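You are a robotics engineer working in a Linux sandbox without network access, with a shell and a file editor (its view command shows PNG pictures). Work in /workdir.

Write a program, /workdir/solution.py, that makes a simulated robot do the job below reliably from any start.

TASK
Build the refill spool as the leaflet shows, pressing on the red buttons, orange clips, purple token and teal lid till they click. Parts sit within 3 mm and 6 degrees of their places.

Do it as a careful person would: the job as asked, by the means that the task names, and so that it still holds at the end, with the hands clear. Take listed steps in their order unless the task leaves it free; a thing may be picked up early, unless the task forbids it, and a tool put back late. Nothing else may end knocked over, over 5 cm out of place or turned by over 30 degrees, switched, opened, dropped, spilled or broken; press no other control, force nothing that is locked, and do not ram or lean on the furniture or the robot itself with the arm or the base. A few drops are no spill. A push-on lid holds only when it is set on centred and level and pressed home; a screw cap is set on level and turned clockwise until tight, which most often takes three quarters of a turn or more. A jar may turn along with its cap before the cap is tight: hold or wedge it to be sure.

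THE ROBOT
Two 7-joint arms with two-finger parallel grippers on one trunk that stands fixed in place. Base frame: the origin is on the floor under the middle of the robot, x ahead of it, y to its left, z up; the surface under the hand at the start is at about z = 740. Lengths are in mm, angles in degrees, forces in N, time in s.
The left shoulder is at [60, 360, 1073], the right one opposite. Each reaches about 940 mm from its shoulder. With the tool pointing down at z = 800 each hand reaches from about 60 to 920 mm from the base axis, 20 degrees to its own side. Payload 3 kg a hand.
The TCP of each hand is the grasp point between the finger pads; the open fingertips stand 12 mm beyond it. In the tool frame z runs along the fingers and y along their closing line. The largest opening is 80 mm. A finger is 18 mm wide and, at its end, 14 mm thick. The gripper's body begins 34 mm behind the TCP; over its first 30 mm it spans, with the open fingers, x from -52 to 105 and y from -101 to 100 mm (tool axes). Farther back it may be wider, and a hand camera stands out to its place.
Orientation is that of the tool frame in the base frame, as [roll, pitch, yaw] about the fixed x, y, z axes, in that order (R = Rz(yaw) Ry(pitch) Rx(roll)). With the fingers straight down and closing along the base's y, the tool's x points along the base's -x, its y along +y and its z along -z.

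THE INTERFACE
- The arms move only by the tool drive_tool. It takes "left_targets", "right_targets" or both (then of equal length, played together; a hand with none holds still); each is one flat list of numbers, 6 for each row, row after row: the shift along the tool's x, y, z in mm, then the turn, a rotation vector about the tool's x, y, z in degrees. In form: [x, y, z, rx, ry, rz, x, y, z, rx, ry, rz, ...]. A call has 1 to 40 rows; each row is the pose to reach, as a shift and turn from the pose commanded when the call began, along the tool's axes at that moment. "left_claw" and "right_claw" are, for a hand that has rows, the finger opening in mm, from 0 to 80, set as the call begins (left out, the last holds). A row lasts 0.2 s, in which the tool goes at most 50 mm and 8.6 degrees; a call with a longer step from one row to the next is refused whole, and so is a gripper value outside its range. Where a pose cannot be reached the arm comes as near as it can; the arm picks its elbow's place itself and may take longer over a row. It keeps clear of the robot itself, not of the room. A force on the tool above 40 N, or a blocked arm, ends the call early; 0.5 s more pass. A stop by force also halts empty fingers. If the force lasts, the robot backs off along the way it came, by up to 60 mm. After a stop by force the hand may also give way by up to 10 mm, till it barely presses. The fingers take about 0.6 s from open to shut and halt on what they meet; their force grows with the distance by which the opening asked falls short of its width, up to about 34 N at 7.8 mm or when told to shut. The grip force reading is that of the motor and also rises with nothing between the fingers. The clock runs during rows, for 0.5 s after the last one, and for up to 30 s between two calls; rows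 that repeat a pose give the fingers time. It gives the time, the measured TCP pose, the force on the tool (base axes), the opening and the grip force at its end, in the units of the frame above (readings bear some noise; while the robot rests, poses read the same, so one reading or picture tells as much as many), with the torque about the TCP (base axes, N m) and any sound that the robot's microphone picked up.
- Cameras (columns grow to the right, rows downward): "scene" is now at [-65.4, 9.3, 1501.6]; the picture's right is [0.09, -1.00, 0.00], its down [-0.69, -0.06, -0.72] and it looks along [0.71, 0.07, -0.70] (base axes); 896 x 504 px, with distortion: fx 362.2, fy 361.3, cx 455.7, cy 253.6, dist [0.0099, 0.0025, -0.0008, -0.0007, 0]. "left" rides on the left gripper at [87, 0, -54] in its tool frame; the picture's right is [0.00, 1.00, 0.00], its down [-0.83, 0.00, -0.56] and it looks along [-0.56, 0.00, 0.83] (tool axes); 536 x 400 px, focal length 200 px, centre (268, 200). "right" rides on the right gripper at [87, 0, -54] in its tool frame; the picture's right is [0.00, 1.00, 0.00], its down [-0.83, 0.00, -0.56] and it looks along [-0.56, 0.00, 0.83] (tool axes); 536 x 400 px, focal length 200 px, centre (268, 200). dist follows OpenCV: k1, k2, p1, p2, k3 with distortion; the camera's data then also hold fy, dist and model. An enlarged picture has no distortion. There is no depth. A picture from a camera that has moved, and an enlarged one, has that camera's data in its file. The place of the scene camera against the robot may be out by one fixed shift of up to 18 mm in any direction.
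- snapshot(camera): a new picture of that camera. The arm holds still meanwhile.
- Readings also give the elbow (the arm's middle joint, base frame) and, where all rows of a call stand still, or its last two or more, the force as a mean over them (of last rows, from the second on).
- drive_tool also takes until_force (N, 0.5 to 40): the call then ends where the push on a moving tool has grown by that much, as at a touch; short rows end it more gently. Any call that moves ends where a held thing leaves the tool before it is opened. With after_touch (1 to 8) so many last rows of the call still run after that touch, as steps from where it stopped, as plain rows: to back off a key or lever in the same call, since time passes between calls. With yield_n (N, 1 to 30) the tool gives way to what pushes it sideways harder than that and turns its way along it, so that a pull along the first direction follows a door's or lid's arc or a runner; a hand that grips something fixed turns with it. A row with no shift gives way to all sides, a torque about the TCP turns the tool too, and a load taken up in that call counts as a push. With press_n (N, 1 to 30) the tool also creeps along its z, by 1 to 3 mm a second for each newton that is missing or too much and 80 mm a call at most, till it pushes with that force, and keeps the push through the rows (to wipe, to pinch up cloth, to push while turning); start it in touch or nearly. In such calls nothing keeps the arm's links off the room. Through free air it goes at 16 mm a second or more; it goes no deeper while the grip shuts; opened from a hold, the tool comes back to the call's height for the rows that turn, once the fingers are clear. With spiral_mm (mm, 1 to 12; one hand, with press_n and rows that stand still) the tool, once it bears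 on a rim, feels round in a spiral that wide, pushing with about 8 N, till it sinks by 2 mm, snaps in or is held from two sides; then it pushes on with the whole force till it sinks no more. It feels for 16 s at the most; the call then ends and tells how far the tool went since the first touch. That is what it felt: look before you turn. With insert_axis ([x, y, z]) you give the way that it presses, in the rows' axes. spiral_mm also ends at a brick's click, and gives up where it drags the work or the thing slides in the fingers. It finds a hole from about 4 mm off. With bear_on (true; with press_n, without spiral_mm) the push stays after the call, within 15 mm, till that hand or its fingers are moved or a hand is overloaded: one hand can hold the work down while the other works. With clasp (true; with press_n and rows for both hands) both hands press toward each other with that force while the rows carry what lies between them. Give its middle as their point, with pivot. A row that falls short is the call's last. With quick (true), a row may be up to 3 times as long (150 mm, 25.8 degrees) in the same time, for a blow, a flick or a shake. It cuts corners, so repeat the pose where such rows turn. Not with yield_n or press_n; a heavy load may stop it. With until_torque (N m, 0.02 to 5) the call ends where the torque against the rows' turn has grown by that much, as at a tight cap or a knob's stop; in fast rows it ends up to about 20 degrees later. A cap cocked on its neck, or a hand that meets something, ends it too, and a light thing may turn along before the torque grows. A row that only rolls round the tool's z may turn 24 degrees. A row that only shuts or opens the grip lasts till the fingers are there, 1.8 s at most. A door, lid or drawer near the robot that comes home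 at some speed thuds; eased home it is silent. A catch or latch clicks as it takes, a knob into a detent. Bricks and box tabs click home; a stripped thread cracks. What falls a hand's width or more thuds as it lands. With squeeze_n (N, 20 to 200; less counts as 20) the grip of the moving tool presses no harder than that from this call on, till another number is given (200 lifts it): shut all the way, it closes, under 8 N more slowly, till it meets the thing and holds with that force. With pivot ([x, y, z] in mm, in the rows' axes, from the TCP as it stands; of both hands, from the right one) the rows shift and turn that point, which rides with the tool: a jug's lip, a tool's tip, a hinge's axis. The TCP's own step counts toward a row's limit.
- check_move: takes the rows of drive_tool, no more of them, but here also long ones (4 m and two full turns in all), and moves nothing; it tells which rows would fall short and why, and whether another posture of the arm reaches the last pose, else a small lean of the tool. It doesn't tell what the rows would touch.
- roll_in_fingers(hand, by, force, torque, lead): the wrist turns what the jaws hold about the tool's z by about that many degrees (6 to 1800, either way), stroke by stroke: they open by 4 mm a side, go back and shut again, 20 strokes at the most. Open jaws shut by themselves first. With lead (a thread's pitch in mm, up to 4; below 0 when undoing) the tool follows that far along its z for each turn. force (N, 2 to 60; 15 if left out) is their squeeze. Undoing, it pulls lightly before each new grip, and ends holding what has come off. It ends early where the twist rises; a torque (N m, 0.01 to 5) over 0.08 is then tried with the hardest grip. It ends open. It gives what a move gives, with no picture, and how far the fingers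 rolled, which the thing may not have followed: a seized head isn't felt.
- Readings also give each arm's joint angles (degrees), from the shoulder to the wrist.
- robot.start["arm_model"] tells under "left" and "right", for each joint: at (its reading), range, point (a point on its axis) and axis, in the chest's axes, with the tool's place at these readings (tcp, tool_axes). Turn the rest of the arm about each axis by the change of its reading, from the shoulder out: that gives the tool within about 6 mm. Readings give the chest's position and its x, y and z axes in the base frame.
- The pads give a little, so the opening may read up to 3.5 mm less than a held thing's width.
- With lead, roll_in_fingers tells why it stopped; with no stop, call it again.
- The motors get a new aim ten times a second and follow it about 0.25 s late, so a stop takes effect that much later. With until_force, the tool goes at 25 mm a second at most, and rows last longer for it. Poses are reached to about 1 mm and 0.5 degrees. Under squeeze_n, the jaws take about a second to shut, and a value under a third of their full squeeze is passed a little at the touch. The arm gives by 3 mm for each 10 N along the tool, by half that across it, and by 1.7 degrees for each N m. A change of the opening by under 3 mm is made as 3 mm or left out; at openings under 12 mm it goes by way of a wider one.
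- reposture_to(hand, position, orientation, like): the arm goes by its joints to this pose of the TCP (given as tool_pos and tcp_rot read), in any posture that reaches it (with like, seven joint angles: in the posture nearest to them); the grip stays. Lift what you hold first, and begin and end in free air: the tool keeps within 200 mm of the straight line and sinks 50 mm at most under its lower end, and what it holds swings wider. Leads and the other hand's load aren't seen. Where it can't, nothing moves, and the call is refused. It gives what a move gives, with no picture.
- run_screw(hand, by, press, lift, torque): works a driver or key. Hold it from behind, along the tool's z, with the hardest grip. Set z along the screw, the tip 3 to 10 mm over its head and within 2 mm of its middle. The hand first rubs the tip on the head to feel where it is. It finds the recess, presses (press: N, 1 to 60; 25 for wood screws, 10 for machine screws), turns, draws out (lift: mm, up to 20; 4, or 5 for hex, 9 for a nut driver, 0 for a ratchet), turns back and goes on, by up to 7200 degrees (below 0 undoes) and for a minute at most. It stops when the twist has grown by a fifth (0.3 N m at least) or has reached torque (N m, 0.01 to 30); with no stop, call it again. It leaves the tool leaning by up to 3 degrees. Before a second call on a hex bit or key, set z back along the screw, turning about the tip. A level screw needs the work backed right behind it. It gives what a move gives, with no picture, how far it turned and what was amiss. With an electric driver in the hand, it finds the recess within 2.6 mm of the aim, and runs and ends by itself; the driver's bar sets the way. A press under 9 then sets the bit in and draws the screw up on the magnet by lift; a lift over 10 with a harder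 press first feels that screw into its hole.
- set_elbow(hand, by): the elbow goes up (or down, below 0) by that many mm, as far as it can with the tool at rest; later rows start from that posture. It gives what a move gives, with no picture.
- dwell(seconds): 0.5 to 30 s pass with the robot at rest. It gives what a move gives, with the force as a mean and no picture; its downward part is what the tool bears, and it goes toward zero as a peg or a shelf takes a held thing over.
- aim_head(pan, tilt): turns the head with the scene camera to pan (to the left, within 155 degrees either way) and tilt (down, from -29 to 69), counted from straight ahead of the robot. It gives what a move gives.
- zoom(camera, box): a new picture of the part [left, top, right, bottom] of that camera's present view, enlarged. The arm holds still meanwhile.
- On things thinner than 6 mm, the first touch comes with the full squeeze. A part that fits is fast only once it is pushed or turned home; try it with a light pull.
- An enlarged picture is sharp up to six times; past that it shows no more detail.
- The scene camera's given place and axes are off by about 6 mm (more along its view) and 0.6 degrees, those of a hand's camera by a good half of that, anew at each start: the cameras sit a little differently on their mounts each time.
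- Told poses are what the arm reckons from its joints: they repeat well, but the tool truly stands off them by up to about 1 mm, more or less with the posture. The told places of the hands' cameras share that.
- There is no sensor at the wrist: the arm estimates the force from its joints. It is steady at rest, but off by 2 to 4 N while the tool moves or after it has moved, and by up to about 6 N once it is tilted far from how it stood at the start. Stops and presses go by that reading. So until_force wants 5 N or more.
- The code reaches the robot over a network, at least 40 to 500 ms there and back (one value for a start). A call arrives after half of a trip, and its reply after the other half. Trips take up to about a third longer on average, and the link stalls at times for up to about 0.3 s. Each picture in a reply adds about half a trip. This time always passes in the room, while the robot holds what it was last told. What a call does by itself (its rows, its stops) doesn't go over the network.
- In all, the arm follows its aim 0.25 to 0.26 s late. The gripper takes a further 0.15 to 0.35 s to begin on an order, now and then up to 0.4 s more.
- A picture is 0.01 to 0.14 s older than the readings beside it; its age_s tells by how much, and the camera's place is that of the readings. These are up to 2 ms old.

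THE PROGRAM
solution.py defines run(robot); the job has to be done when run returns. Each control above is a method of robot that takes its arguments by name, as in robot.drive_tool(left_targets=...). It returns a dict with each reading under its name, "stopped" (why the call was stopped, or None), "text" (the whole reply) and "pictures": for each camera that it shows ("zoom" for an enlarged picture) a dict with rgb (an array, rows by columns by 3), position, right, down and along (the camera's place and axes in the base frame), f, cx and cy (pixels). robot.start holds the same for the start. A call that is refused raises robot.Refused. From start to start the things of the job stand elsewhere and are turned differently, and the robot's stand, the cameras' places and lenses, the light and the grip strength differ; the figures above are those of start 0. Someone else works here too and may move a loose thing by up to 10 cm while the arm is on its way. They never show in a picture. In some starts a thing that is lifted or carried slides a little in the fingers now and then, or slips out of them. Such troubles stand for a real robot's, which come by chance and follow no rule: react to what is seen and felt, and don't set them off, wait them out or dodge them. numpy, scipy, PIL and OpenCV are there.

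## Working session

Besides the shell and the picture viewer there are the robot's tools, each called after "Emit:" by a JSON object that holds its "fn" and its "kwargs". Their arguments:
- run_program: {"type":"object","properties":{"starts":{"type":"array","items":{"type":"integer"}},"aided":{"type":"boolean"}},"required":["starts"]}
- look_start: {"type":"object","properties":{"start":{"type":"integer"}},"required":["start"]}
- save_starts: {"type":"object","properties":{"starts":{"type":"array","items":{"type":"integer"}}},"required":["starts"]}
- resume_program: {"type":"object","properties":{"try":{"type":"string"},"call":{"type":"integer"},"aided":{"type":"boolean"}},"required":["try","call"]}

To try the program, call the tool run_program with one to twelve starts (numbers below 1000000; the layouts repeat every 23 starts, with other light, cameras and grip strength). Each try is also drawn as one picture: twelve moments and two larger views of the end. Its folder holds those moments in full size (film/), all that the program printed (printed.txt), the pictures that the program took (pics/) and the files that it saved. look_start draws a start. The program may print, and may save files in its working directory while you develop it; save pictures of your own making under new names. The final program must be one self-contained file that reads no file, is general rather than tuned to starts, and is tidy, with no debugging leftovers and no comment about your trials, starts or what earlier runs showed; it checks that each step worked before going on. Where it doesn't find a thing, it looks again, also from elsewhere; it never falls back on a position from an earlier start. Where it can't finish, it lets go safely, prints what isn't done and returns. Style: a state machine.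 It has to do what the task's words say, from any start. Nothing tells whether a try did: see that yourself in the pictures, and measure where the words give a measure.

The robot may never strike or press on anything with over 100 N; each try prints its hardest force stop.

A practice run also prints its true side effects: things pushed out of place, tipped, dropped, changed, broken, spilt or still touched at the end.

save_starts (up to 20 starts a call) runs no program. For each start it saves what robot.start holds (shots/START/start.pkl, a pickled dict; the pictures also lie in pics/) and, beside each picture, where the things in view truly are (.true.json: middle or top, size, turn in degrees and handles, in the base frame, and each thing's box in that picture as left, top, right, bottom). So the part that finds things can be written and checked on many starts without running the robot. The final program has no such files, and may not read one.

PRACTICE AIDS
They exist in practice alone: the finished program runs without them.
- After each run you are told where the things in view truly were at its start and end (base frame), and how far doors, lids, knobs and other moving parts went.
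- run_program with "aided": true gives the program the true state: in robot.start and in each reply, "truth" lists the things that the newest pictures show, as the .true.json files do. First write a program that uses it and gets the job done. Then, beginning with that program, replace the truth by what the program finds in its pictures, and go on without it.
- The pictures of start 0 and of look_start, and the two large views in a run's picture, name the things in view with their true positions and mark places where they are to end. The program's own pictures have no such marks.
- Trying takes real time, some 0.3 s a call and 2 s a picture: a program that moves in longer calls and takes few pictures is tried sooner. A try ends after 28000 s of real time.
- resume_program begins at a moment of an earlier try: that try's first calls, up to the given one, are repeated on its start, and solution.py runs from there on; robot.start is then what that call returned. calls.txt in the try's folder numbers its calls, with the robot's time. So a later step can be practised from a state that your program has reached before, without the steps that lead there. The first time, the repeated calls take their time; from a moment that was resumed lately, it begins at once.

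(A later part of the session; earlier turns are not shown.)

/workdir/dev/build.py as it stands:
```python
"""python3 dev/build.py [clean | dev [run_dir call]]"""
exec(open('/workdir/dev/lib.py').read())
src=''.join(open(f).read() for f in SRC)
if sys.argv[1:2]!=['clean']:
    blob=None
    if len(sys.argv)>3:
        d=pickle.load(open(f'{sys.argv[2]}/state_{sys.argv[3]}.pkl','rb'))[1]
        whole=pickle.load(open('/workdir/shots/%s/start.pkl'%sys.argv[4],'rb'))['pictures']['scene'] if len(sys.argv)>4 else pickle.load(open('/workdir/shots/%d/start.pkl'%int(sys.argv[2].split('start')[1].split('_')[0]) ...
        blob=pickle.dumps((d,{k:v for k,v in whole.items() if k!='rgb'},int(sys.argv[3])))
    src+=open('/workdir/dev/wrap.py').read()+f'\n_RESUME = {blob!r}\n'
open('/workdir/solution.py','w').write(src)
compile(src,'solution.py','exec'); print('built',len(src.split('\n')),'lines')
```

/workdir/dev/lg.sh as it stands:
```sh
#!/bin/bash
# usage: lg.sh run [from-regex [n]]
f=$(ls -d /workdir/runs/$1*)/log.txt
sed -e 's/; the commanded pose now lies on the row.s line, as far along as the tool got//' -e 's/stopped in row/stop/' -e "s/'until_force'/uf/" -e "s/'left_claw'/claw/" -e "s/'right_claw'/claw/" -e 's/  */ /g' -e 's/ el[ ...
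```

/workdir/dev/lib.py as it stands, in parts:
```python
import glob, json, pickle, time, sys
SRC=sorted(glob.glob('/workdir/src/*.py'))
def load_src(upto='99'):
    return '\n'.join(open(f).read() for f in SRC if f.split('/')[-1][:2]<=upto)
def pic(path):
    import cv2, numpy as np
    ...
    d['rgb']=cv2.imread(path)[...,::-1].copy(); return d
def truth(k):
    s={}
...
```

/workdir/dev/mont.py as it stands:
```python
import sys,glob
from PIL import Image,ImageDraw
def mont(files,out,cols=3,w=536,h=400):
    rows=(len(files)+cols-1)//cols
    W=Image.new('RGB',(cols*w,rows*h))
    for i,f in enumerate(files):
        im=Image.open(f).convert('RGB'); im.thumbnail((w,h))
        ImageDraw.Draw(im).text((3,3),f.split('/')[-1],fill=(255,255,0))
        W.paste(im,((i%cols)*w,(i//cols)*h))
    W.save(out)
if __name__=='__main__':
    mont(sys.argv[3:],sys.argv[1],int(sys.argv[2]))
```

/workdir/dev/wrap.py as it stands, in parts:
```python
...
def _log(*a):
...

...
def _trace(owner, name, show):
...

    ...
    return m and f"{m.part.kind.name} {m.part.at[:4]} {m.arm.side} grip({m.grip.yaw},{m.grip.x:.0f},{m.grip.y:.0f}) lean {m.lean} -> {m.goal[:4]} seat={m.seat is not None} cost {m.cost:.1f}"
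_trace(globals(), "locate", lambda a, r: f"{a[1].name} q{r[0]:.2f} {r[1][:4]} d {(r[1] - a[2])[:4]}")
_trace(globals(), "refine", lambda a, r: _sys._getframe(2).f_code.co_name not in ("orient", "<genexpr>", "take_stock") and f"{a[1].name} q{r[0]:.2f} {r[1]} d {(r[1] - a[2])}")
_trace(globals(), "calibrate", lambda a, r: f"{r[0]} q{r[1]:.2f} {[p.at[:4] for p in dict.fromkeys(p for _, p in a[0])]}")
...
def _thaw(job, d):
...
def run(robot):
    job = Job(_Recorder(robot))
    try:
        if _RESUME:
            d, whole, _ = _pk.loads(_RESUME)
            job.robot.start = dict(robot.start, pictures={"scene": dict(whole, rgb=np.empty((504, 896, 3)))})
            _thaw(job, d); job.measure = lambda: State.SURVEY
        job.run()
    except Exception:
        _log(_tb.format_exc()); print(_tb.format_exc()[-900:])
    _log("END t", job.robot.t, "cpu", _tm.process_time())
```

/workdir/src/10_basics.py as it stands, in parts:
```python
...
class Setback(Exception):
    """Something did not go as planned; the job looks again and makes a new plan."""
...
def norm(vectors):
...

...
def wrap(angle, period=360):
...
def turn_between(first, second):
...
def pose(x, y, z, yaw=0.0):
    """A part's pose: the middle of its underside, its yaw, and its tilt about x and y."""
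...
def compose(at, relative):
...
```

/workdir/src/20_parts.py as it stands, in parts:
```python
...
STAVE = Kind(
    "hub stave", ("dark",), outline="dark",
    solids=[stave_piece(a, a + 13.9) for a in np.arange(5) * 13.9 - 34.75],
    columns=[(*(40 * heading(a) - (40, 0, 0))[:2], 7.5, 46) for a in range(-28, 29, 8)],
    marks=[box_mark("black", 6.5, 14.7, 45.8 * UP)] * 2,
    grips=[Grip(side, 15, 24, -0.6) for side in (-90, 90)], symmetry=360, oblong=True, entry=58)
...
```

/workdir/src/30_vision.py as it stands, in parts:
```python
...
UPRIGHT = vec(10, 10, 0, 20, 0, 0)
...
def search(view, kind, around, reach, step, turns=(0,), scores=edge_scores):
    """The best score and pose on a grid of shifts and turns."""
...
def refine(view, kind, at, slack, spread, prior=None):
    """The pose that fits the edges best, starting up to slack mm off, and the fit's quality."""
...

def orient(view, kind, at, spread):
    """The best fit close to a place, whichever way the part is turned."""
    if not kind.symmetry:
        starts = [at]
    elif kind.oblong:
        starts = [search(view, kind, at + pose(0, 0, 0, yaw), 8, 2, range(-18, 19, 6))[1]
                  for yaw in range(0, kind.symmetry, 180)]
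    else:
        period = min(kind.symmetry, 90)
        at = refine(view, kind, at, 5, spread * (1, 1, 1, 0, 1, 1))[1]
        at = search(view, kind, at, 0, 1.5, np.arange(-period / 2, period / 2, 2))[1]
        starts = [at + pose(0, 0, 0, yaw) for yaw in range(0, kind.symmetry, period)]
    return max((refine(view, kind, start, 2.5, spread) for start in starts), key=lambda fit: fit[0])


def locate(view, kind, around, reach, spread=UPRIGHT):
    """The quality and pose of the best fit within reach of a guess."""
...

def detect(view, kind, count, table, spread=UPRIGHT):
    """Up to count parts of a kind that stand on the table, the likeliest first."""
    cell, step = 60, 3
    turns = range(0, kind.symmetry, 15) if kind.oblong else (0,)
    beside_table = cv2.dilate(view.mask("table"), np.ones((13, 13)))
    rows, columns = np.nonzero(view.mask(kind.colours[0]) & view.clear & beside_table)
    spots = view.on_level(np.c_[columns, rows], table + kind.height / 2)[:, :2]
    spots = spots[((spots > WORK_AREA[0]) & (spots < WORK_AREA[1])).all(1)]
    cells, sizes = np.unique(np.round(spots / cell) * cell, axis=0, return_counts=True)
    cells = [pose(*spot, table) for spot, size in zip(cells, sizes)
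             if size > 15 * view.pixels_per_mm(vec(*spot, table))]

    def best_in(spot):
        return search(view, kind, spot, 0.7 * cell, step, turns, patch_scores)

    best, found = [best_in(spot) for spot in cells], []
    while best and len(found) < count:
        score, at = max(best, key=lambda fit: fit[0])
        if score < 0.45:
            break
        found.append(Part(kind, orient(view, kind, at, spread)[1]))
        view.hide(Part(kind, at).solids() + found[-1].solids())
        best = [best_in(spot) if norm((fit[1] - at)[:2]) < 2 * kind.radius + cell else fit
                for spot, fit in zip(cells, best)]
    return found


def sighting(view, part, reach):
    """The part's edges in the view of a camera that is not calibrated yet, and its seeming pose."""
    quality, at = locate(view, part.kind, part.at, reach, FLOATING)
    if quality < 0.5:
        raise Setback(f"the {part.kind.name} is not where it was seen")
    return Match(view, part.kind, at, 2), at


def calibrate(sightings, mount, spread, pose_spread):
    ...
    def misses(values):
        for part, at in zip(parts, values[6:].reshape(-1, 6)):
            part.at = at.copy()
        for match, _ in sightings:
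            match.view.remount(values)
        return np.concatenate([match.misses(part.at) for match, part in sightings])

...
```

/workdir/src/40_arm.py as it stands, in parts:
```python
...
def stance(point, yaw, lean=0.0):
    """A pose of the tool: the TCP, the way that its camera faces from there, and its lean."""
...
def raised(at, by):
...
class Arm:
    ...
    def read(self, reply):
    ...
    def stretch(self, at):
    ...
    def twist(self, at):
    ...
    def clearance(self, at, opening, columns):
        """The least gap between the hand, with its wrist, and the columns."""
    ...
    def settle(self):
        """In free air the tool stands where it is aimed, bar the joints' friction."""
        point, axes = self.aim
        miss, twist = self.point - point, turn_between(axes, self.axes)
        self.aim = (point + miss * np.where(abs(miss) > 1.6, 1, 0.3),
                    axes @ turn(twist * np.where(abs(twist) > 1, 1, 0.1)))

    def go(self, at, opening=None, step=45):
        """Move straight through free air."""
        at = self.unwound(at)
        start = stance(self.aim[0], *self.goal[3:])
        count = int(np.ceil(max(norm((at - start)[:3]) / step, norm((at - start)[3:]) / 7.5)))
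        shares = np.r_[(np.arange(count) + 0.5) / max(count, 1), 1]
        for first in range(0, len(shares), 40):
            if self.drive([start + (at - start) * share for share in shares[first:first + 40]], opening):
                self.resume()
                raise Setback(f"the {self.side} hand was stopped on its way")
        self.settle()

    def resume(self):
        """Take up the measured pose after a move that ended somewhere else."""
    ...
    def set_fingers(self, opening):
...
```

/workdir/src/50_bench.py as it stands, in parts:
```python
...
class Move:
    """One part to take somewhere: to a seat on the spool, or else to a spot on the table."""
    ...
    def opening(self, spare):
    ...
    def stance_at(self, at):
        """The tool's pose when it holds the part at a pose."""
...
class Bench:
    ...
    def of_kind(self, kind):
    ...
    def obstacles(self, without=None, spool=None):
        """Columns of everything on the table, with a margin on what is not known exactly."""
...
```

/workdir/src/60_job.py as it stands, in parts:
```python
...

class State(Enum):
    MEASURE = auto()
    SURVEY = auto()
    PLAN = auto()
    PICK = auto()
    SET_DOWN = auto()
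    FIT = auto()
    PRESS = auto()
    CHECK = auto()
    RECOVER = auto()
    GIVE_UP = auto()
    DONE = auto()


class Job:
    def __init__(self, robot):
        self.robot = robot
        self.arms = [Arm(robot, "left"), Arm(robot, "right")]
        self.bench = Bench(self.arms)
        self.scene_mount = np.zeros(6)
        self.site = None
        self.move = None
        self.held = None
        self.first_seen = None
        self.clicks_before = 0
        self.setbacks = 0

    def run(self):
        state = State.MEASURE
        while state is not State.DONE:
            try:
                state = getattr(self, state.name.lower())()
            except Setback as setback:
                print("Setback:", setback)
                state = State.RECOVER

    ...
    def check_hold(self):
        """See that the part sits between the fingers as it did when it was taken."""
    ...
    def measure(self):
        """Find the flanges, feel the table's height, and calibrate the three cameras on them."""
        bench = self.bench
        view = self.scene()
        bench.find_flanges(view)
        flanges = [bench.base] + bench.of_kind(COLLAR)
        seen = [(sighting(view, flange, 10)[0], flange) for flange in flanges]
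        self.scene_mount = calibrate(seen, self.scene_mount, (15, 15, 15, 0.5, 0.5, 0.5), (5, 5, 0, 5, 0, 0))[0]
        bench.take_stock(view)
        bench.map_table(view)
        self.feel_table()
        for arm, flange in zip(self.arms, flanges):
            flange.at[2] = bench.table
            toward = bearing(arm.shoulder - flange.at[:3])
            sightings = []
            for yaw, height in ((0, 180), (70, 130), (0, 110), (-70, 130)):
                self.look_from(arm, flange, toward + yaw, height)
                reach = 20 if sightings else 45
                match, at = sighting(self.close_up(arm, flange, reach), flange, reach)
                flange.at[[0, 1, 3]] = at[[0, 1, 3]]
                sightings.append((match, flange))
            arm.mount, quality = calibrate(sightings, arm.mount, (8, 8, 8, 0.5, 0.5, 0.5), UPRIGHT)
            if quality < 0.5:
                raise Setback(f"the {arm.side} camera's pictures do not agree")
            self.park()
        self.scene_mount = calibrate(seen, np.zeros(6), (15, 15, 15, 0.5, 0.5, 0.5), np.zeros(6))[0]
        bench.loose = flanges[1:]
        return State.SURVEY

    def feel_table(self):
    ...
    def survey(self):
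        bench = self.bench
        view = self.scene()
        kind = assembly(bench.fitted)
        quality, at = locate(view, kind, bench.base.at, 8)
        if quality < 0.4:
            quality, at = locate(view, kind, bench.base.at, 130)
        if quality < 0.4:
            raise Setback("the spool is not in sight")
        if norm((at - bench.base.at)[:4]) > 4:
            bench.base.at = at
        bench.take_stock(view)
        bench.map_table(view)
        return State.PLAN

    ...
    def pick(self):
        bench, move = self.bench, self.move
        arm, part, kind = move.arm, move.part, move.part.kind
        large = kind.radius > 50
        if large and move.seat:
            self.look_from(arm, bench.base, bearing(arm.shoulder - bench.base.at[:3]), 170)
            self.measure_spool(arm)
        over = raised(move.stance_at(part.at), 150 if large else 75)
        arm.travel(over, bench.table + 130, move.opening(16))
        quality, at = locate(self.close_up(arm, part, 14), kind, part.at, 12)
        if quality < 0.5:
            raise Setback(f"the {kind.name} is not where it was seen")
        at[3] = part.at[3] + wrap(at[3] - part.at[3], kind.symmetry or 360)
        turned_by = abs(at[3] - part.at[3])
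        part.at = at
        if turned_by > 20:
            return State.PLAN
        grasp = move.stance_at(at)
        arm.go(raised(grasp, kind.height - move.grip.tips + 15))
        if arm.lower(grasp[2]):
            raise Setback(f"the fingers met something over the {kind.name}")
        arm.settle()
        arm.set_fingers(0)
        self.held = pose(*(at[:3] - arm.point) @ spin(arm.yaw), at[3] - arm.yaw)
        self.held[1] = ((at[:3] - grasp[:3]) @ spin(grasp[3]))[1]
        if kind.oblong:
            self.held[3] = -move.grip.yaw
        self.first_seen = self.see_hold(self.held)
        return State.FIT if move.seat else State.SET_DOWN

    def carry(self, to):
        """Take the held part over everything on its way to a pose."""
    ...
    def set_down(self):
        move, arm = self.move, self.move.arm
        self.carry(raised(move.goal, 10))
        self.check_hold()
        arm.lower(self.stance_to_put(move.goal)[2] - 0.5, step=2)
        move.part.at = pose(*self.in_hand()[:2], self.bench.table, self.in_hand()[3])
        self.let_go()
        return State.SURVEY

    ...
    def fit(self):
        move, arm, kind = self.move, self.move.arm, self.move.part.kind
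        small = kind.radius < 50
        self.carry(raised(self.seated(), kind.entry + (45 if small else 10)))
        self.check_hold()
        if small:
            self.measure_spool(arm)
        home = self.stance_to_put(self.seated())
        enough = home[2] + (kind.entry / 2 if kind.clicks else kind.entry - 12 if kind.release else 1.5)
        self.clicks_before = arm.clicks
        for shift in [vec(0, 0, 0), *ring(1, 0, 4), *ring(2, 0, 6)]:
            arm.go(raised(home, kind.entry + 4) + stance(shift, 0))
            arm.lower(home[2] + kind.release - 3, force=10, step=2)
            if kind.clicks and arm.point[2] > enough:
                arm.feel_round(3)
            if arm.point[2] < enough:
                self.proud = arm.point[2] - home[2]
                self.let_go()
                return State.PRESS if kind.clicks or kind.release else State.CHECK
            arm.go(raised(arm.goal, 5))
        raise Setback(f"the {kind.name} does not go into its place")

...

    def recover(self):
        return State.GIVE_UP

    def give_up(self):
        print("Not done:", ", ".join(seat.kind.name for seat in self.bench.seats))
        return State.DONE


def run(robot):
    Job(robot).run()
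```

View /workdir/pics/a.png

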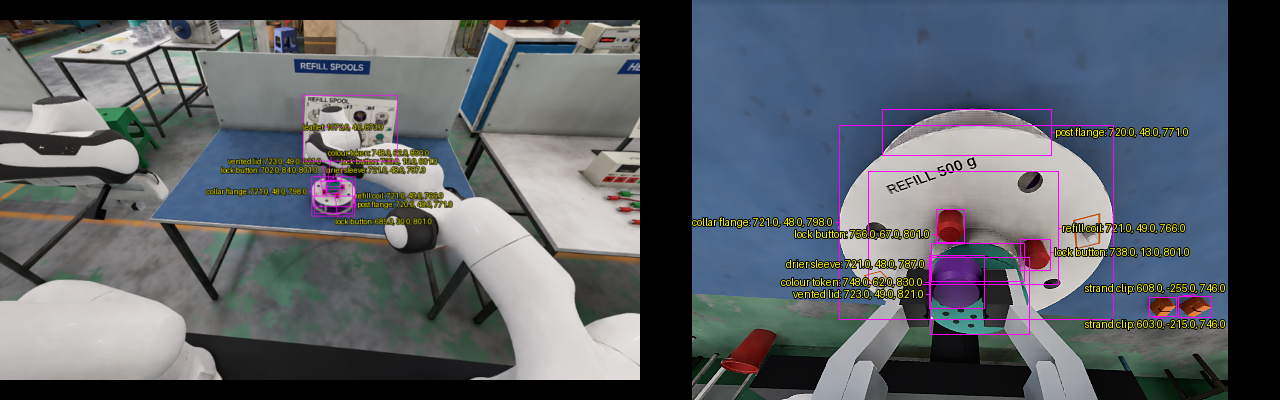

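```bash
cd /workdir && python3 - <<'EOF'
p='src/30_vision.py'; s=open(p).read()
i=s.index("def orient("); j=s.index("def detect(")
s=s[:i]+'''def locate(view, kind, around, reach, spread=UPRIGHT, swing=12):
    """The quality and pose of the best fit within reach and swing of a guess."""
    turns = range(-swing, swing + 1, 6) if kind.oblong else (0,)
    at = search(view, kind, around, reach, np.clip(reach / 10, 1.5, 4), turns)[1]
    if kind.symmetry and not kind.oblong:
        at = refine(view, kind, at, 5, spread * (1, 1, 1, 0, 1, 1))[1]
        at = search(view, kind, at, 0, 1.5, range(-swing, swing + 1, 2))[1]
    return refine(view, kind, at, 2.5, spread)


def orient(view, kind, at, spread=UPRIGHT):
    """The best fit close to a place, whichever way round the part is."""
    period, swing = (180, 18) if kind.oblong else (90, 46)
    fits = [locate(view, kind, at + pose(0, 0, 0, yaw), 8, spread, swing)
            for yaw in range(0, kind.symmetry or 1, period)]
    return max(fits, key=lambda fit: fit[0])


'''+s[j:]
open(p,'w').write(s)

p='src/40_arm.py'; s=open(p).read()
s=s.replace("""        miss, twist = self.point - point, turn_between(axes, self.axes)
""","""        miss, twist = self.point - point, turn_between(axes, self.axes)
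        if norm(miss) > 10 or norm(twist) > 4:
            raise Setback(f"the {self.side} hand did not get where it was sent")
""")
s=s.replace("""                self.resume()
                raise Setback(f"the {self.side} hand was stopped""","""                raise Setback(f"the {self.side} hand was stopped""")
open(p,'w').write(s)

p='src/60_job.py'; s=open(p).read()
s=s.replace("except Setback as setback:","except (Setback, self.robot.Refused) as setback:")
s=s.replace("""            quality, at = locate(view, kind, bench.base.at, 130)
""","""            quality, at = orient(view, kind, search(view, kind, bench.base.at, 115, 4)[1])
""")
s=s.replace("""        at[3] = part.at[3] + wrap(at[3] - part.at[3], kind.symmetry or 360)
        turned_by = abs(at[3] - part.at[3])
        part.at = at
        if turned_by > 20:
            return State.PLAN
""","""        part.at = at
""")
s=s.replace("""        if quality < 0.5:
            raise Setback(f"the {kind.name} is not where it was seen")""","""        if quality < 0.5:
            bench.loose = [other for other in bench.loose if other is not part]
            raise Setback(f"the {kind.name} is not where it was seen")""")
s=s.replace("""        self.clicks_before = arm.clicks
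        for shift""","""        arm.go(stance((*home[:2], arm.goal[2]), *home[3:]))
        self.clicks_before = arm.clicks
        for shift""")
i=s.index("    def recover(self"); j=s.index("    def give_up")
s=s[:i]+'''    def recover(self):
        """Draw the hands up from whatever they met, and put back a part that is still held."""
        self.setbacks += 1
        if self.setbacks > MOST_SETBACKS + 3:
            return State.GIVE_UP
        for arm in self.arms:
            arm.read(self.robot.dwell(seconds=0.5))
            arm.resume()
        move = self.move
        if self.held is not None and abs(move.arm.width - move.grip.width) > 4:
            self.held = None
            move.arm.set_fingers(move.opening(16))
        if self.held is not None:
            self.move = Move(move.part, move.arm, move.grip, move.lean, move.part.at)
            return State.SET_DOWN
        if self.setbacks > MOST_SETBACKS:
            return State.GIVE_UP
        return State.SURVEY if self.calibrated else State.MEASURE

'''+s[j:]
s=s.replace("class State(Enum):","MOST_SETBACKS = 5\n\n\nclass State(Enum):")
s=s.replace("        self.site = None\n        self.move","        self.calibrated = False\n        self.site = None\n        self.move")
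s=s.replace("        bench.loose = flanges[1:]\n","        bench.loose = flanges[1:]\n        self.calibrated = True\n")
s=s.replace("""        self.carry(raised(move.goal, 10))
        self.check_hold()
""","""        self.carry(raised(move.goal, 10))
        self.check_hold()
""")
open(p,'w').write(s)
p='dev/wrap.py'; s=open(p).read()
s=s.replace("_thaw(job, d); job.measure = lambda: State.SURVEY","_thaw(job, d); job.measure = lambda: State.SURVEY; job.calibrated = True")
s=s.replace('''not in ("orient", "<genexpr>", "take_stock")''','''not in ("orient", "locate", "<genexpr>", "take_stock")''')
s=s.replace('''_trace(globals(), "locate", lambda a, r: f"''','''_trace(globals(), "orient", lambda a, r: f"{a[1].name} q{r[0]:.2f} {r[1][:4]}")
_trace(globals(), "locate", lambda a, r: _sys._getframe(2).f_code.co_name not in ("orient", "<listcomp>") and f"''')
s=s.replace('''    _log("END t"''','''    print("fitted", len(job.bench.fitted), "of 16")\n    _log("END t"''')
open(p,'w').write(s)
EOF
python3 dev/t_plan.py 0 1 2 3 4 5 6 7 8 9 10 11 2>&1 | cut -c1-330
```

```text
START 0 [ 8.3 -4.7 -4.7 -0.3 -0.1  0.2] q0.82 n 16 maxerr [6.4 0.9] 1.0 6.3 others 396 [1140.]
    butt:r->[590. -15.   0.]/0(2s) butt:r->[605. 150.   0.]/0 flan:l->[710.  60. -66.]/0 stav:l/3 stav:l/3 stav:l/4 stav:l/5 coil:l/4 flan:r/3 butt:l/4 butt:l/4 butt:r/5 butt:l/6 slee:l/2 cart:l/0 lid:r30->[ 815.  -300.   -14.4]/25 lid:r/3 toke:r/3 clip:r/4 clip:r/5 State.DONE
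START 1 [  5.8   4.3 -12.7  -0.1  -0.6   0.1] q0.81 n 16 maxerr [1.6 0.7] 1.1 4.7 others 379 [1140.]
    butt:r->[605. -15.   0.]/0(2s) flan:l->[695.  90. -61.]/0 stav:l/3 stav:l/4 stav:l/4 stav:l/5 coil:l/3 flan:r/4 butt:r/3 butt:l/3 butt:l/4 butt:l/5 slee:l/2 cart:l30->[815. 465.   0.]/25 cart:l/1 lid:r30->[ 815. -300.  -32.]/27 lid:r/4 toke:r/3 clip:l/4 clip:r/4 State.DONE
START 2 [ 0.5  3.2 -7.4 -0.2  0.1 -0. ] q0.88 n 16 maxerr [1.3 1. ] 1.1 5.8 others 456 [1140.]
    butt:l->[590.  75.   0.]/0 flan:l->[725.  45. -63.]/0 stav:l/2 stav:l/4 stav:l/4 stav:l/4 coil:l/3 flan:r/5 butt:r/3 butt:r/4 butt:l/5 butt:l/8 slee:l/2 cart:l/1 lid:r/4 toke:r/3 clip:r/5 clip:r/5 State.DONE
START 3 [-1.6  6.9 -9.8 -0.3  0.2  0.4] q0.86 n 16 maxerr [1.1 0.9] 1.0 5.9 others 263 [1140.]
    flan:l->[725.  45. -56.]/0 stav:l/2 stav:l/4 stav:l/4 stav:l/5 coil:l/3 flan:r-6/8 butt:l/3 butt:r/3 butt:l/5 butt:l/5 slee:l/3 cart:l20->[815. 465.   0.]/19 cart:l/1 lid:r40->[ 815. -255.   32.]/32 lid:r/4 toke:r/3 clip:r/8 clip:r/5 State.DONE
START 4 [-4.5 -4.  -0.7 -0.  -0.6  0.1] q0.85 n 16 maxerr [2.6 2.1] 1.1 5.3 others 247 [1140.]
    butt:l->[590. 120.   0.]/0(2s) butt:r->[650. -90.   0.]/0 flan:l->[710.  45. -69.]/0 stav:l/2 stav:l/3 stav:l/4 stav:l/6 coil:l/3 flan:r/3 butt:r/3 butt:l/4 butt:l/4 butt:l/6 slee:l/2 cart:l20->[800. 525.   0.]/18 cart:l/0 lid:r/2 toke:r/3 clip:r/3 clip:r/5 State.DONE
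START 5 [-6.5 -0.5  0.   0.4 -0.3 -0.6] q0.88 n 16 maxerr [1.2 0.8] 0.9 4.0 others 268 [1140.]
    butt:l->[605.   0.   0.]/0(2s) flan:l->[710.  90. -99.]/0 stav:l/2 stav:l/3 stav:l/4 stav:l/5 coil:l/3 flan:r/4 butt:l/3 butt:l/4 butt:l/6 butt:r/6 slee:l/2 cart:l10->[800. 525.   0.]/12 cart:l/0 State.GIVE_UP
START 6 [  6.5  -1.7 -11.9   0.2  -0.7  -0. ] q0.90 n 16 maxerr [1.3 1.6] 1.0 5.0 others 478 [1140.]
    butt:r->[590.  75.   0.]/0 flan:l->[725.  45. -60.]/0 stav:l/2 stav:l/4 stav:l/5 stav:l/5 coil:l/3 flan:r/4 butt:l/3 butt:r/5 butt:l/5 butt:l/6 slee:l/4 State.GIVE_UP
START 7 [ 1.6 -7.  -3.8 -0.3  0.1  0.5] q0.88 n 16 maxerr [2.  0.8] 1.0 5.4 others 253 [1140.]
    butt:r->[605. -30.   0.]/0 flan:l->[725.  45. -65.]/1 stav:l/2 stav:l/4 stav:l/4 stav:l/5 coil:l/3 flan:r-6/9 butt:r/3 butt:l/4 butt:l/5 butt:l/6 slee:l/2 cart:l-6/7 lid:r10->[ 815.  -300.   -27.9]/12 lid:r/4 toke:r/3 clip:r/5 clip:r/6 State.DONE
START 8 [ 4.5 -7.1 -3.6  0.2  0.   0.9] q0.90 n 16 maxerr [1.3 1.3] 0.9 5.5 others 357 [1140.]
    butt:l->[590. -15.   0.]/0 butt:l->[605. 150.   0.]/0 flan:l->[710.  60. -65.]/0 stav:l/2 stav:l/3 stav:l/4 stav:l/4 coil:l/3 flan:r/4 butt:r/3 butt:r/4 butt:l/4 butt:l/5 slee:l/2 cart:l10->[815. 465.   0.]/11 cart:l/1 lid:r/4 toke:r/3 clip:r/4 clip:r/5 State.DONE
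START 9 [  9.4  -5.2 -19.7   0.    0.4  -0. ] q0.85 n 16 maxerr [2.4 1. ] 0.9 5.5 others 404 [1140.]
    flan:l->[710.  45. -72.]/0 stav:l/3 stav:l/3 stav:l/5 stav:l/5 coil:l/3 flan:r-6/7 butt:l/3 butt:r/4 butt:l/4 butt:l/6 slee:l/2 cart:l40->[815. 390.   0.]/34 cart:l/0 lid:r/2 toke:r/3 clip:r/3 clip:l/3 State.DONE
START 10 [-2.6 -2.8  3.3  0.2  0.   0.3] q0.84 n 16 maxerr [1.2 1. ] 1.0 4.7 others 448 [1140.]
    butt:r->[590. -15.   0.]/0 butt:r->[620. -60.   0.]/0 flan:l->[710.  60. -62.]/0 stav:l/2 stav:l/4 stav:l/4 stav:l/5 coil:l/3 flan:r/3 butt:l/3 butt:l/4 butt:r/5 butt:l/6 slee:l/2 cart:l/1 lid:r30->[ 815. -345.  -29.]/25 lid:r/4 toke:r/3 clip:r/4 clip:r/5 State.DONE
START 11 [ 19.5  -1.8 -21.6  -0.2   0.1   0.4] q0.86 n 16 maxerr [0.9 0.9] 1.0 5.7 others 325 [1140.]
    flan:l->[710.  30. -82.]/1 stav:l/2 stav:l/3 stav:l/5 State.GIVE_UP
```

```bash
cd /workdir && python3 dev/build.py dev runs/015_start0 408
```

```text
built 1416 lines
```

Emit:
{"fn": "resume_program", "kwargs": {"try": "015_start0", "call": 408}}

```text
start 0: the program ran to its end; ended at 748 s after 90 calls; force stops 0; side effects: none; picture: runs/017_start0/film.png
truly, at the start (base frame, mm): post flange middle [796.0, 93.0, 771.0], turned -66.0 degrees; hub stave middle [725.0, 250.0, 763.0], turned -71.0 degrees; hub stave middle [658.0, 315.0, 763.0], turned -89.0 degrees; hub stave middle [637.0, 256.0, 763.0], turned -97.0 degrees; hub stave middle [689.0, 406.0, 763.0], turned -74.0 degrees; refill coil middle [877.0, 329.0, 762.0], turned -92.0 degrees; collar flange middle [768.0, -144.0, 748.0], turned -79.0 degrees; drier sleeve middle [697.0, 506.0, 771.0], turned -104.0 degrees; silica gel cartridge middle [753.0, 347.0, 766.0], turned -80.0 degrees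; lock button middle [629.0, 82.0, 746.0], turned -85.0 degrees; lock button middle [582.0, 109.0, 746.0], turned -96.0 degrees; lock button middle [621.0, -56.0, 746.0], turned -130.0 degrees; lock button middle [639.0, 2.0, 746.0], turned -60.0 degrees; vented lid middle [910.0, -300.0, 746.0], turned -74.0 degrees; strand clip middle [603.0, -215.0, 746.0], turned -81.0 degrees; strand clip middle [608.0, -255.0, 746.0], turned -99.0 degrees
truly, at the end (base frame, mm): post flange middle [720.0, 48.0, 771.0], turned -63.0 degrees; refill coil middle [721.0, 49.0, 766.0], turned -62.0 degrees; collar flange middle [720.0, 49.0, 798.0], turned -62.0 degrees; drier sleeve middle [720.0, 49.0, 785.0], turned -105.0 degrees; lock button middle [756.0, 67.0, 801.0], turned -29.0 degrees; lock button middle [702.0, 84.0, 801.0], turned -115.0 degrees; lock button middle [685.0, 30.0, 801.0], turned -145.0 degrees; lock button middle [738.0, 13.0, 801.0], turned 13.0 degrees; vented lid middle [720.0, 49.0, 819.0], turned -62.0 degrees; strand clip middle [754.0, -16.0, 801.0], turned -63.0 degrees; strand clip middle [686.0, 113.0, 801.0], turned -62.0 degrees; colour token middle [658.0, 16.0, 800.0], turned -122.0 degrees
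fitted 16 of 16
```

```bash
cd /workdir && W=260 dev/lg.sh 017 "== plan" 130 | grep -v "^ #[0-9]* t[0-9]* . n[0-9]* \[\|== surv\|== plan\|claw\|orient"
```

```text
 plan: State.PICK purple token [ 748.18 -323.34 739.7 0. ] right grip(240,0,0) lean 0 -> [658.57 17.11 793.7 -3.22] seat=True cost 2.6 
== pick #411 t629 purple token
 locate: purple token q1.00 [ 747.2 -322.75 739.7 0. ] d [-0.99 0.58 0. 0. ] 
 #416 t638 r n6 {uf: 8} [ 747.4 -322.9 754.5] yaw-120.2 F [ 0.1 -0.6 -0.2] w 40.0 
 refine: purple token q0.87 [ 0.47 -0.25 -14.03 -239.8 0. 1.77] d [ 0.49 -0.25 0.77 0. 0. 1.77] 
== fit #418 t639 purple token
 refine: purple token q0.87 [ 0.16 -0.14 -14.36 -239.8 0. 1.33] d [-0.3 0.11 -0.33 0. 0. -0.44] 
 locate: spool q0.84 [721.01 48.4 739.7 -63.24] d [-0.04 -0.26 0. -0.02] 
 #425 t648 r n7 {uf: 10} [658.7 16.9 808.3] yaw-123.4 F [-1.5 -1.5 5.6] w 23.2 heard: snap
== press #427 t651 purple token
 #429 t654 r n9 {uf: 8} [658.3 16.5 816.8] yaw-123.3 F [-0.6 -0.3 -0.6] w 0.0 stop 8 (right hand): FORCE
 #430 t656 r n5 {uf: 8} [658.3 16.5 816.8] yaw-123.3 F [-0.8 -0.2 -1.3] w 0.0 stop 4 (right hand): FORCE
== check #431 t657 purple token
 locate: spool q0.85 [721.25 48.82 739.7 -63.22] d [0.24 0.42 0. 0.02] 
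 refine: purple token q0.93 [658.82 17.39 793.7 -3.22 0. 0. ] d [0.07 0.11 0. 0. 0. 0. ] 
 locate: spool q0.69 [721.69 48.65 739.7 -63.06] d [ 0.44 -0.17 0. 0.16] 
 plan: State.PICK strand clip [ 603.04 -214.23 739.7 98.36] right grip(180,0,0) lean 0 -> [754.14 -16.35 793.7 116.78] seat=True cost 4.4 
== pick #437 t664 strand clip
 locate: strand clip q0.98 [ 602.26 -214.22 739.7 98.49] d [-0.78 0.01 0. 0.13] 
 #442 t673 r n7 {uf: 8} [ 602.1 -214.7 754.6] yaw-81.3 F [-0.4 -0.3 -1.3] w 40.0 
 refine: strand clip q0.79 [ -0.19 -0. -14.83 -180.22 0. 0.17] d [ 0.27 -0. 0.07 -0.22 0. 0.17] 
== fit #444 t674 strand clip
 refine: strand clip q0.79 [ -0.43 -0. -14.99 -180.16 0. -0.02] d [-0.24 0. -0.16 0.05 0. -0.19] 
 locate: spool q0.80 [720.87 48.65 739.7 -63.26] d [-0.39 -0.16 0. -0.04] 
 #452 t685 r n7 {uf: 10} [754.8 -16.2 809.3] yaw-63.2 F [-2.6 -1.5 7.6] w 23.5 
== press #454 t687 strand clip
 #456 t691 r n10 {uf: 8} [754. -16.4 819.7] yaw-63.2 F [-1.4 -1.4 -0.5] w 0.0 stop 9 (right hand): FORCE
 #457 t693 r n5 {uf: 8} [754.1 -16.4 819.7] yaw-63.2 F [-1.6 -0.5 -0.2] w 0.0 stop 4 (right hand): FORCE
 #458 t694 r n15 {uf: 15} [754.3 -16.4 819.6] yaw-63.2 F [-1.3 0.2 1.7] w 0.0 stop 6 (right hand): FORCE
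 #460 t697 r n15 {uf: 22} [754.2 -16.5 818.6] yaw-63.2 F [ 0. 0.4 -0.5] w 0.0 heard: snap stop 8 (right hand): FORCE
== check #462 t699 strand clip
 locate: spool q0.83 [719.97 49.16 739.7 -62.34] d [-0.9 0.51 0. 0.92] 
 refine: strand clip q0.50 [753.98 -16.11 793.7 112.04 0. 0. ] d [ 0.12 -0.61 0. -5.62 0. 0. ] 
 locate: spool q0.79 [720.89 48.78 739.7 -62.11] d [ 0.92 -0.38 0. 0.23] 
 plan: State.PICK strand clip [ 607.98 -254.87 739.7 80.67] right grip(180,0,0) lean 0 -> [686.08 113.82 793.7 117.66] seat=True cost 5.0 
== pick #468 t705 strand clip
 locate: strand clip q0.97 [ 607.3 -254.6 739.7 80.65] d [-0.68 0.27 0. -0.02] 
 #473 t715 r n7 {uf: 8} [ 607.7 -254.1 754.5] yaw-99.6 F [-0.7 0.1 1. ] w 40.0 
 refine: strand clip q0.79 [ 0.98 0. -13.95 -179.39 0. 0.48] d [0.43 0. 0.35 0.61 0. 0.48] 
== fit #475 t716 strand clip
 refine: strand clip q0.76 [ 0.8 0. -13.98 -179.29 0. 0.48] d [-0.18 -0. -0.03 0.1 0. -0. ] 
 locate: spool q0.79 [719.52 48.26 739.7 -62.46] d [-0.45 -0.91 0. -0.12] 
 #482 t726 r n7 {uf: 10} [685.8 114.2 808.5] yaw-62.6 F [-0.2 1.6 5. ] w 23.5 
== press #484 t728 strand clip
 #486 t732 r n10 {uf: 8} [686.5 113.6 819.7] yaw-62.6 F [-0.9 0.2 -0.2] w 0.0 stop 10 (right hand): FORCE
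 #487 t734 r n5 {uf: 8} [686.4 113.9 819.7] yaw-62.6 F [-1.5 0.7 -0.6] w 0.0 stop 5 (right hand): FORCE
 #488 t736 r n15 {uf: 15} [686.6 113.6 819.5] yaw-62.6 F [-2. -0.5 1.9] w 0.0 stop 7 (right hand): FORCE
 #490 t739 r n15 {uf: 22} [686.1 113.7 818.6] yaw-62.6 F [-1.2 -1.7 2.1] w 0.0 heard: snap stop 9 (right hand): FORCE
== check #492 t741 strand clip
 locate: spool q0.84 [719.64 48.91 739.7 -62.33] d [0.12 0.65 0. 0.13] 
 refine: strand clip q0.00 [685.74 113.56 793.7 117.67 0. 0. ] d [0. 0. 0. 0. 0. 0.] 
 locate: spool q0.88 [720.69 48.94 739.7 -62.19] d [1.05 0.03 0. 0.14] 
 plan: State.DONE strand clip [ 607.3 -254.6 739.7 80.65] right grip(180,0,0) lean 0 -> [686.08 113.82 793.7 117.66] seat=True cost 5.0 
END t 747.4 cpu 2.995187928
```

```bash
cd /workdir && cat > /tmp/a.py <<'EOF'
import sys
src=open('/workdir/dev/t_plan.py').read(); exec(src)
m=job.bench.seats[0]; kind=m.kind
part=b.of_kind(kind)[0]; print(part.at, 'base', b.base.at, 'seat',compose(b.base.at,m.at))
obs=b.obstacles(without=part)
near=b.others[np.argsort(norm(b.others[:,:2]-part.at[:2]))[:3]]; print(near)
arm=job.arms[int(part.at[1]<0)]
if kind is STAVE:
  for arm in job.arms:
    for g in kind.grips:
        mv=Move(part,arm,g,0,None)
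        for at in (part.at,compose(b.base.at,m.at)):
            s=mv.stance_at(at); print(arm.side,g.yaw,s,'%.0f %.0f %.1f'%(arm.stretch(s),arm.twist(s),arm.clearance(s,25,obs)))
else:
  for lean in (30,40,45,50,55,60):
    row=[]
    for g in kind.deep_grips:
        mv=Move(part,arm,g,lean,None); s=mv.stance_at(part.at)
        if abs(wrap(s[3]))<50: row.append('%.0f:%.0f/%.0f/%.0f'%(wrap(s[3]),arm.stretch(s),arm.twist(s),arm.clearance(s,mv.opening(16),obs)))
    print(lean,' '.join(row))
EOF
for k in 5 6 11; do python3 /tmp/a.py $k | tail -n +3; done; python3 dev/mont.py pics/m1.png 1 pics/s5.png pics/s6.png; python3 -c "
import cv2; im=cv2.imread('/workdir/pics/m1.png'); cv2.imwrite('/workdir/pics/m1.png',cv2.resize(im,None,fx=1300/im.shape[1],fy=1300/im.shape[1],interpolation=cv2.INTER_AREA))"
```

```text
[ 932.9 -248.2  740.   -27.8    0.     0. ] base [710.  90. 740. -99.   0.   0.] seat [710.  90. 812. -99.   0.   0.]
[[1020. -156.    8. 1140.]
 [1032. -156.    8. 1140.]
 [1020. -144.    8. 1140.]]
30 -28:736/100/28 -13:727/115/53 2:723/130/69 17:724/145/55 32:729/160/48 47:740/175/49 -43:750/85/18
40 -28:724/100/37 -13:716/115/46 2:712/130/36 17:713/145/38 32:718/160/50 47:729/175/64 -43:741/85/19
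45 -28:721/100/41 -13:712/115/32 2:710/130/19 17:711/145/22 32:714/160/38 47:725/175/54 -43:738/85/20
50 -28:718/100/39 -13:711/115/20 2:710/130/4 17:710/145/6 32:712/160/26 47:722/175/44 -43:736/85/22
55 -28:716/100/31 -13:710/115/10 2:712/130/-14 17:712/145/-6 32:711/160/17 47:720/175/38 -43:734/85/23
60 -28:715/100/23 -13:711/115/7 2:717/130/-30 17:714/145/-17 32:710/160/11 47:720/175/30 -43:734/85/25
[948.1 398.  740.    0.    0.    0. ] base [725.  45. 740. -60.   0.   0.] seat [725.   45.  757.5 -60.    0.    0. ]
[[ 984.  300.    8. 1140.]
 [ 996.  300.    8. 1140.]
 [ 972.  288.    8. 1140.]]
30 0:729/-137/13 15:730/-122/-2 30:737/-107/-5 45:748/-92/-6 -45:753/178/30 -30:740/-167/42 -15:732/-152/39
40 0:717/-137/22 15:718/-122/3 30:724/-107/-6 45:737/-92/-6 -45:743/178/43 -30:728/-167/51 -15:720/-152/49
45 0:715/-137/27 15:715/-122/4 30:720/-107/-5 45:733/-92/-6 -45:740/178/51 -30:724/-167/56 -15:716/-152/53
50 0:714/-137/30 15:714/-122/6 30:718/-107/-6 45:730/-92/-6 -45:737/178/60 -30:721/-167/61 -15:715/-152/54
55 0:717/-137/33 15:715/-122/8 30:716/-107/-6 45:729/-92/-6 -45:735/178/69 -30:719/-167/61 -15:714/-152/54
60 0:721/-137/36 15:717/-122/10 30:715/-107/-6 45:727/-92/-6 -45:734/178/72 -30:718/-167/61 -15:715/-152/54
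[722.7 441.2 740.  271.1   0.    0. ] base [710.  30. 740. -82.   0.   0.] seat [749.6  35.6 744.    8.    0.    0. ]
[[1044.  276.    8. 1140.]
 [1032.  252.    8. 1140.]
 [1044.  264.    8. 1140.]]
left -90 [722.7 441.8 776.  181.1   0. ] 587 39 -2.9
left -90 [749.   35.5 780.  -82.    0. ] 679 168 4.9
left 90 [722.7 441.8 776.  361.1   0. ] 587 -141 -2.9
left 90 [749.   35.5 780.   98.    0. ] 679 -12 4.9
right -90 [722.7 441.8 776.  181.1   0. ] 956 -94 -2.9
right -90 [749.   35.5 780.  -82.    0. ] 712 23 4.9
right 90 [722.7 441.8 776.  361.1   0. ] 956 86 -2.9
right 90 [749.   35.5 780.   98.    0. ] 712 -157 4.9
```

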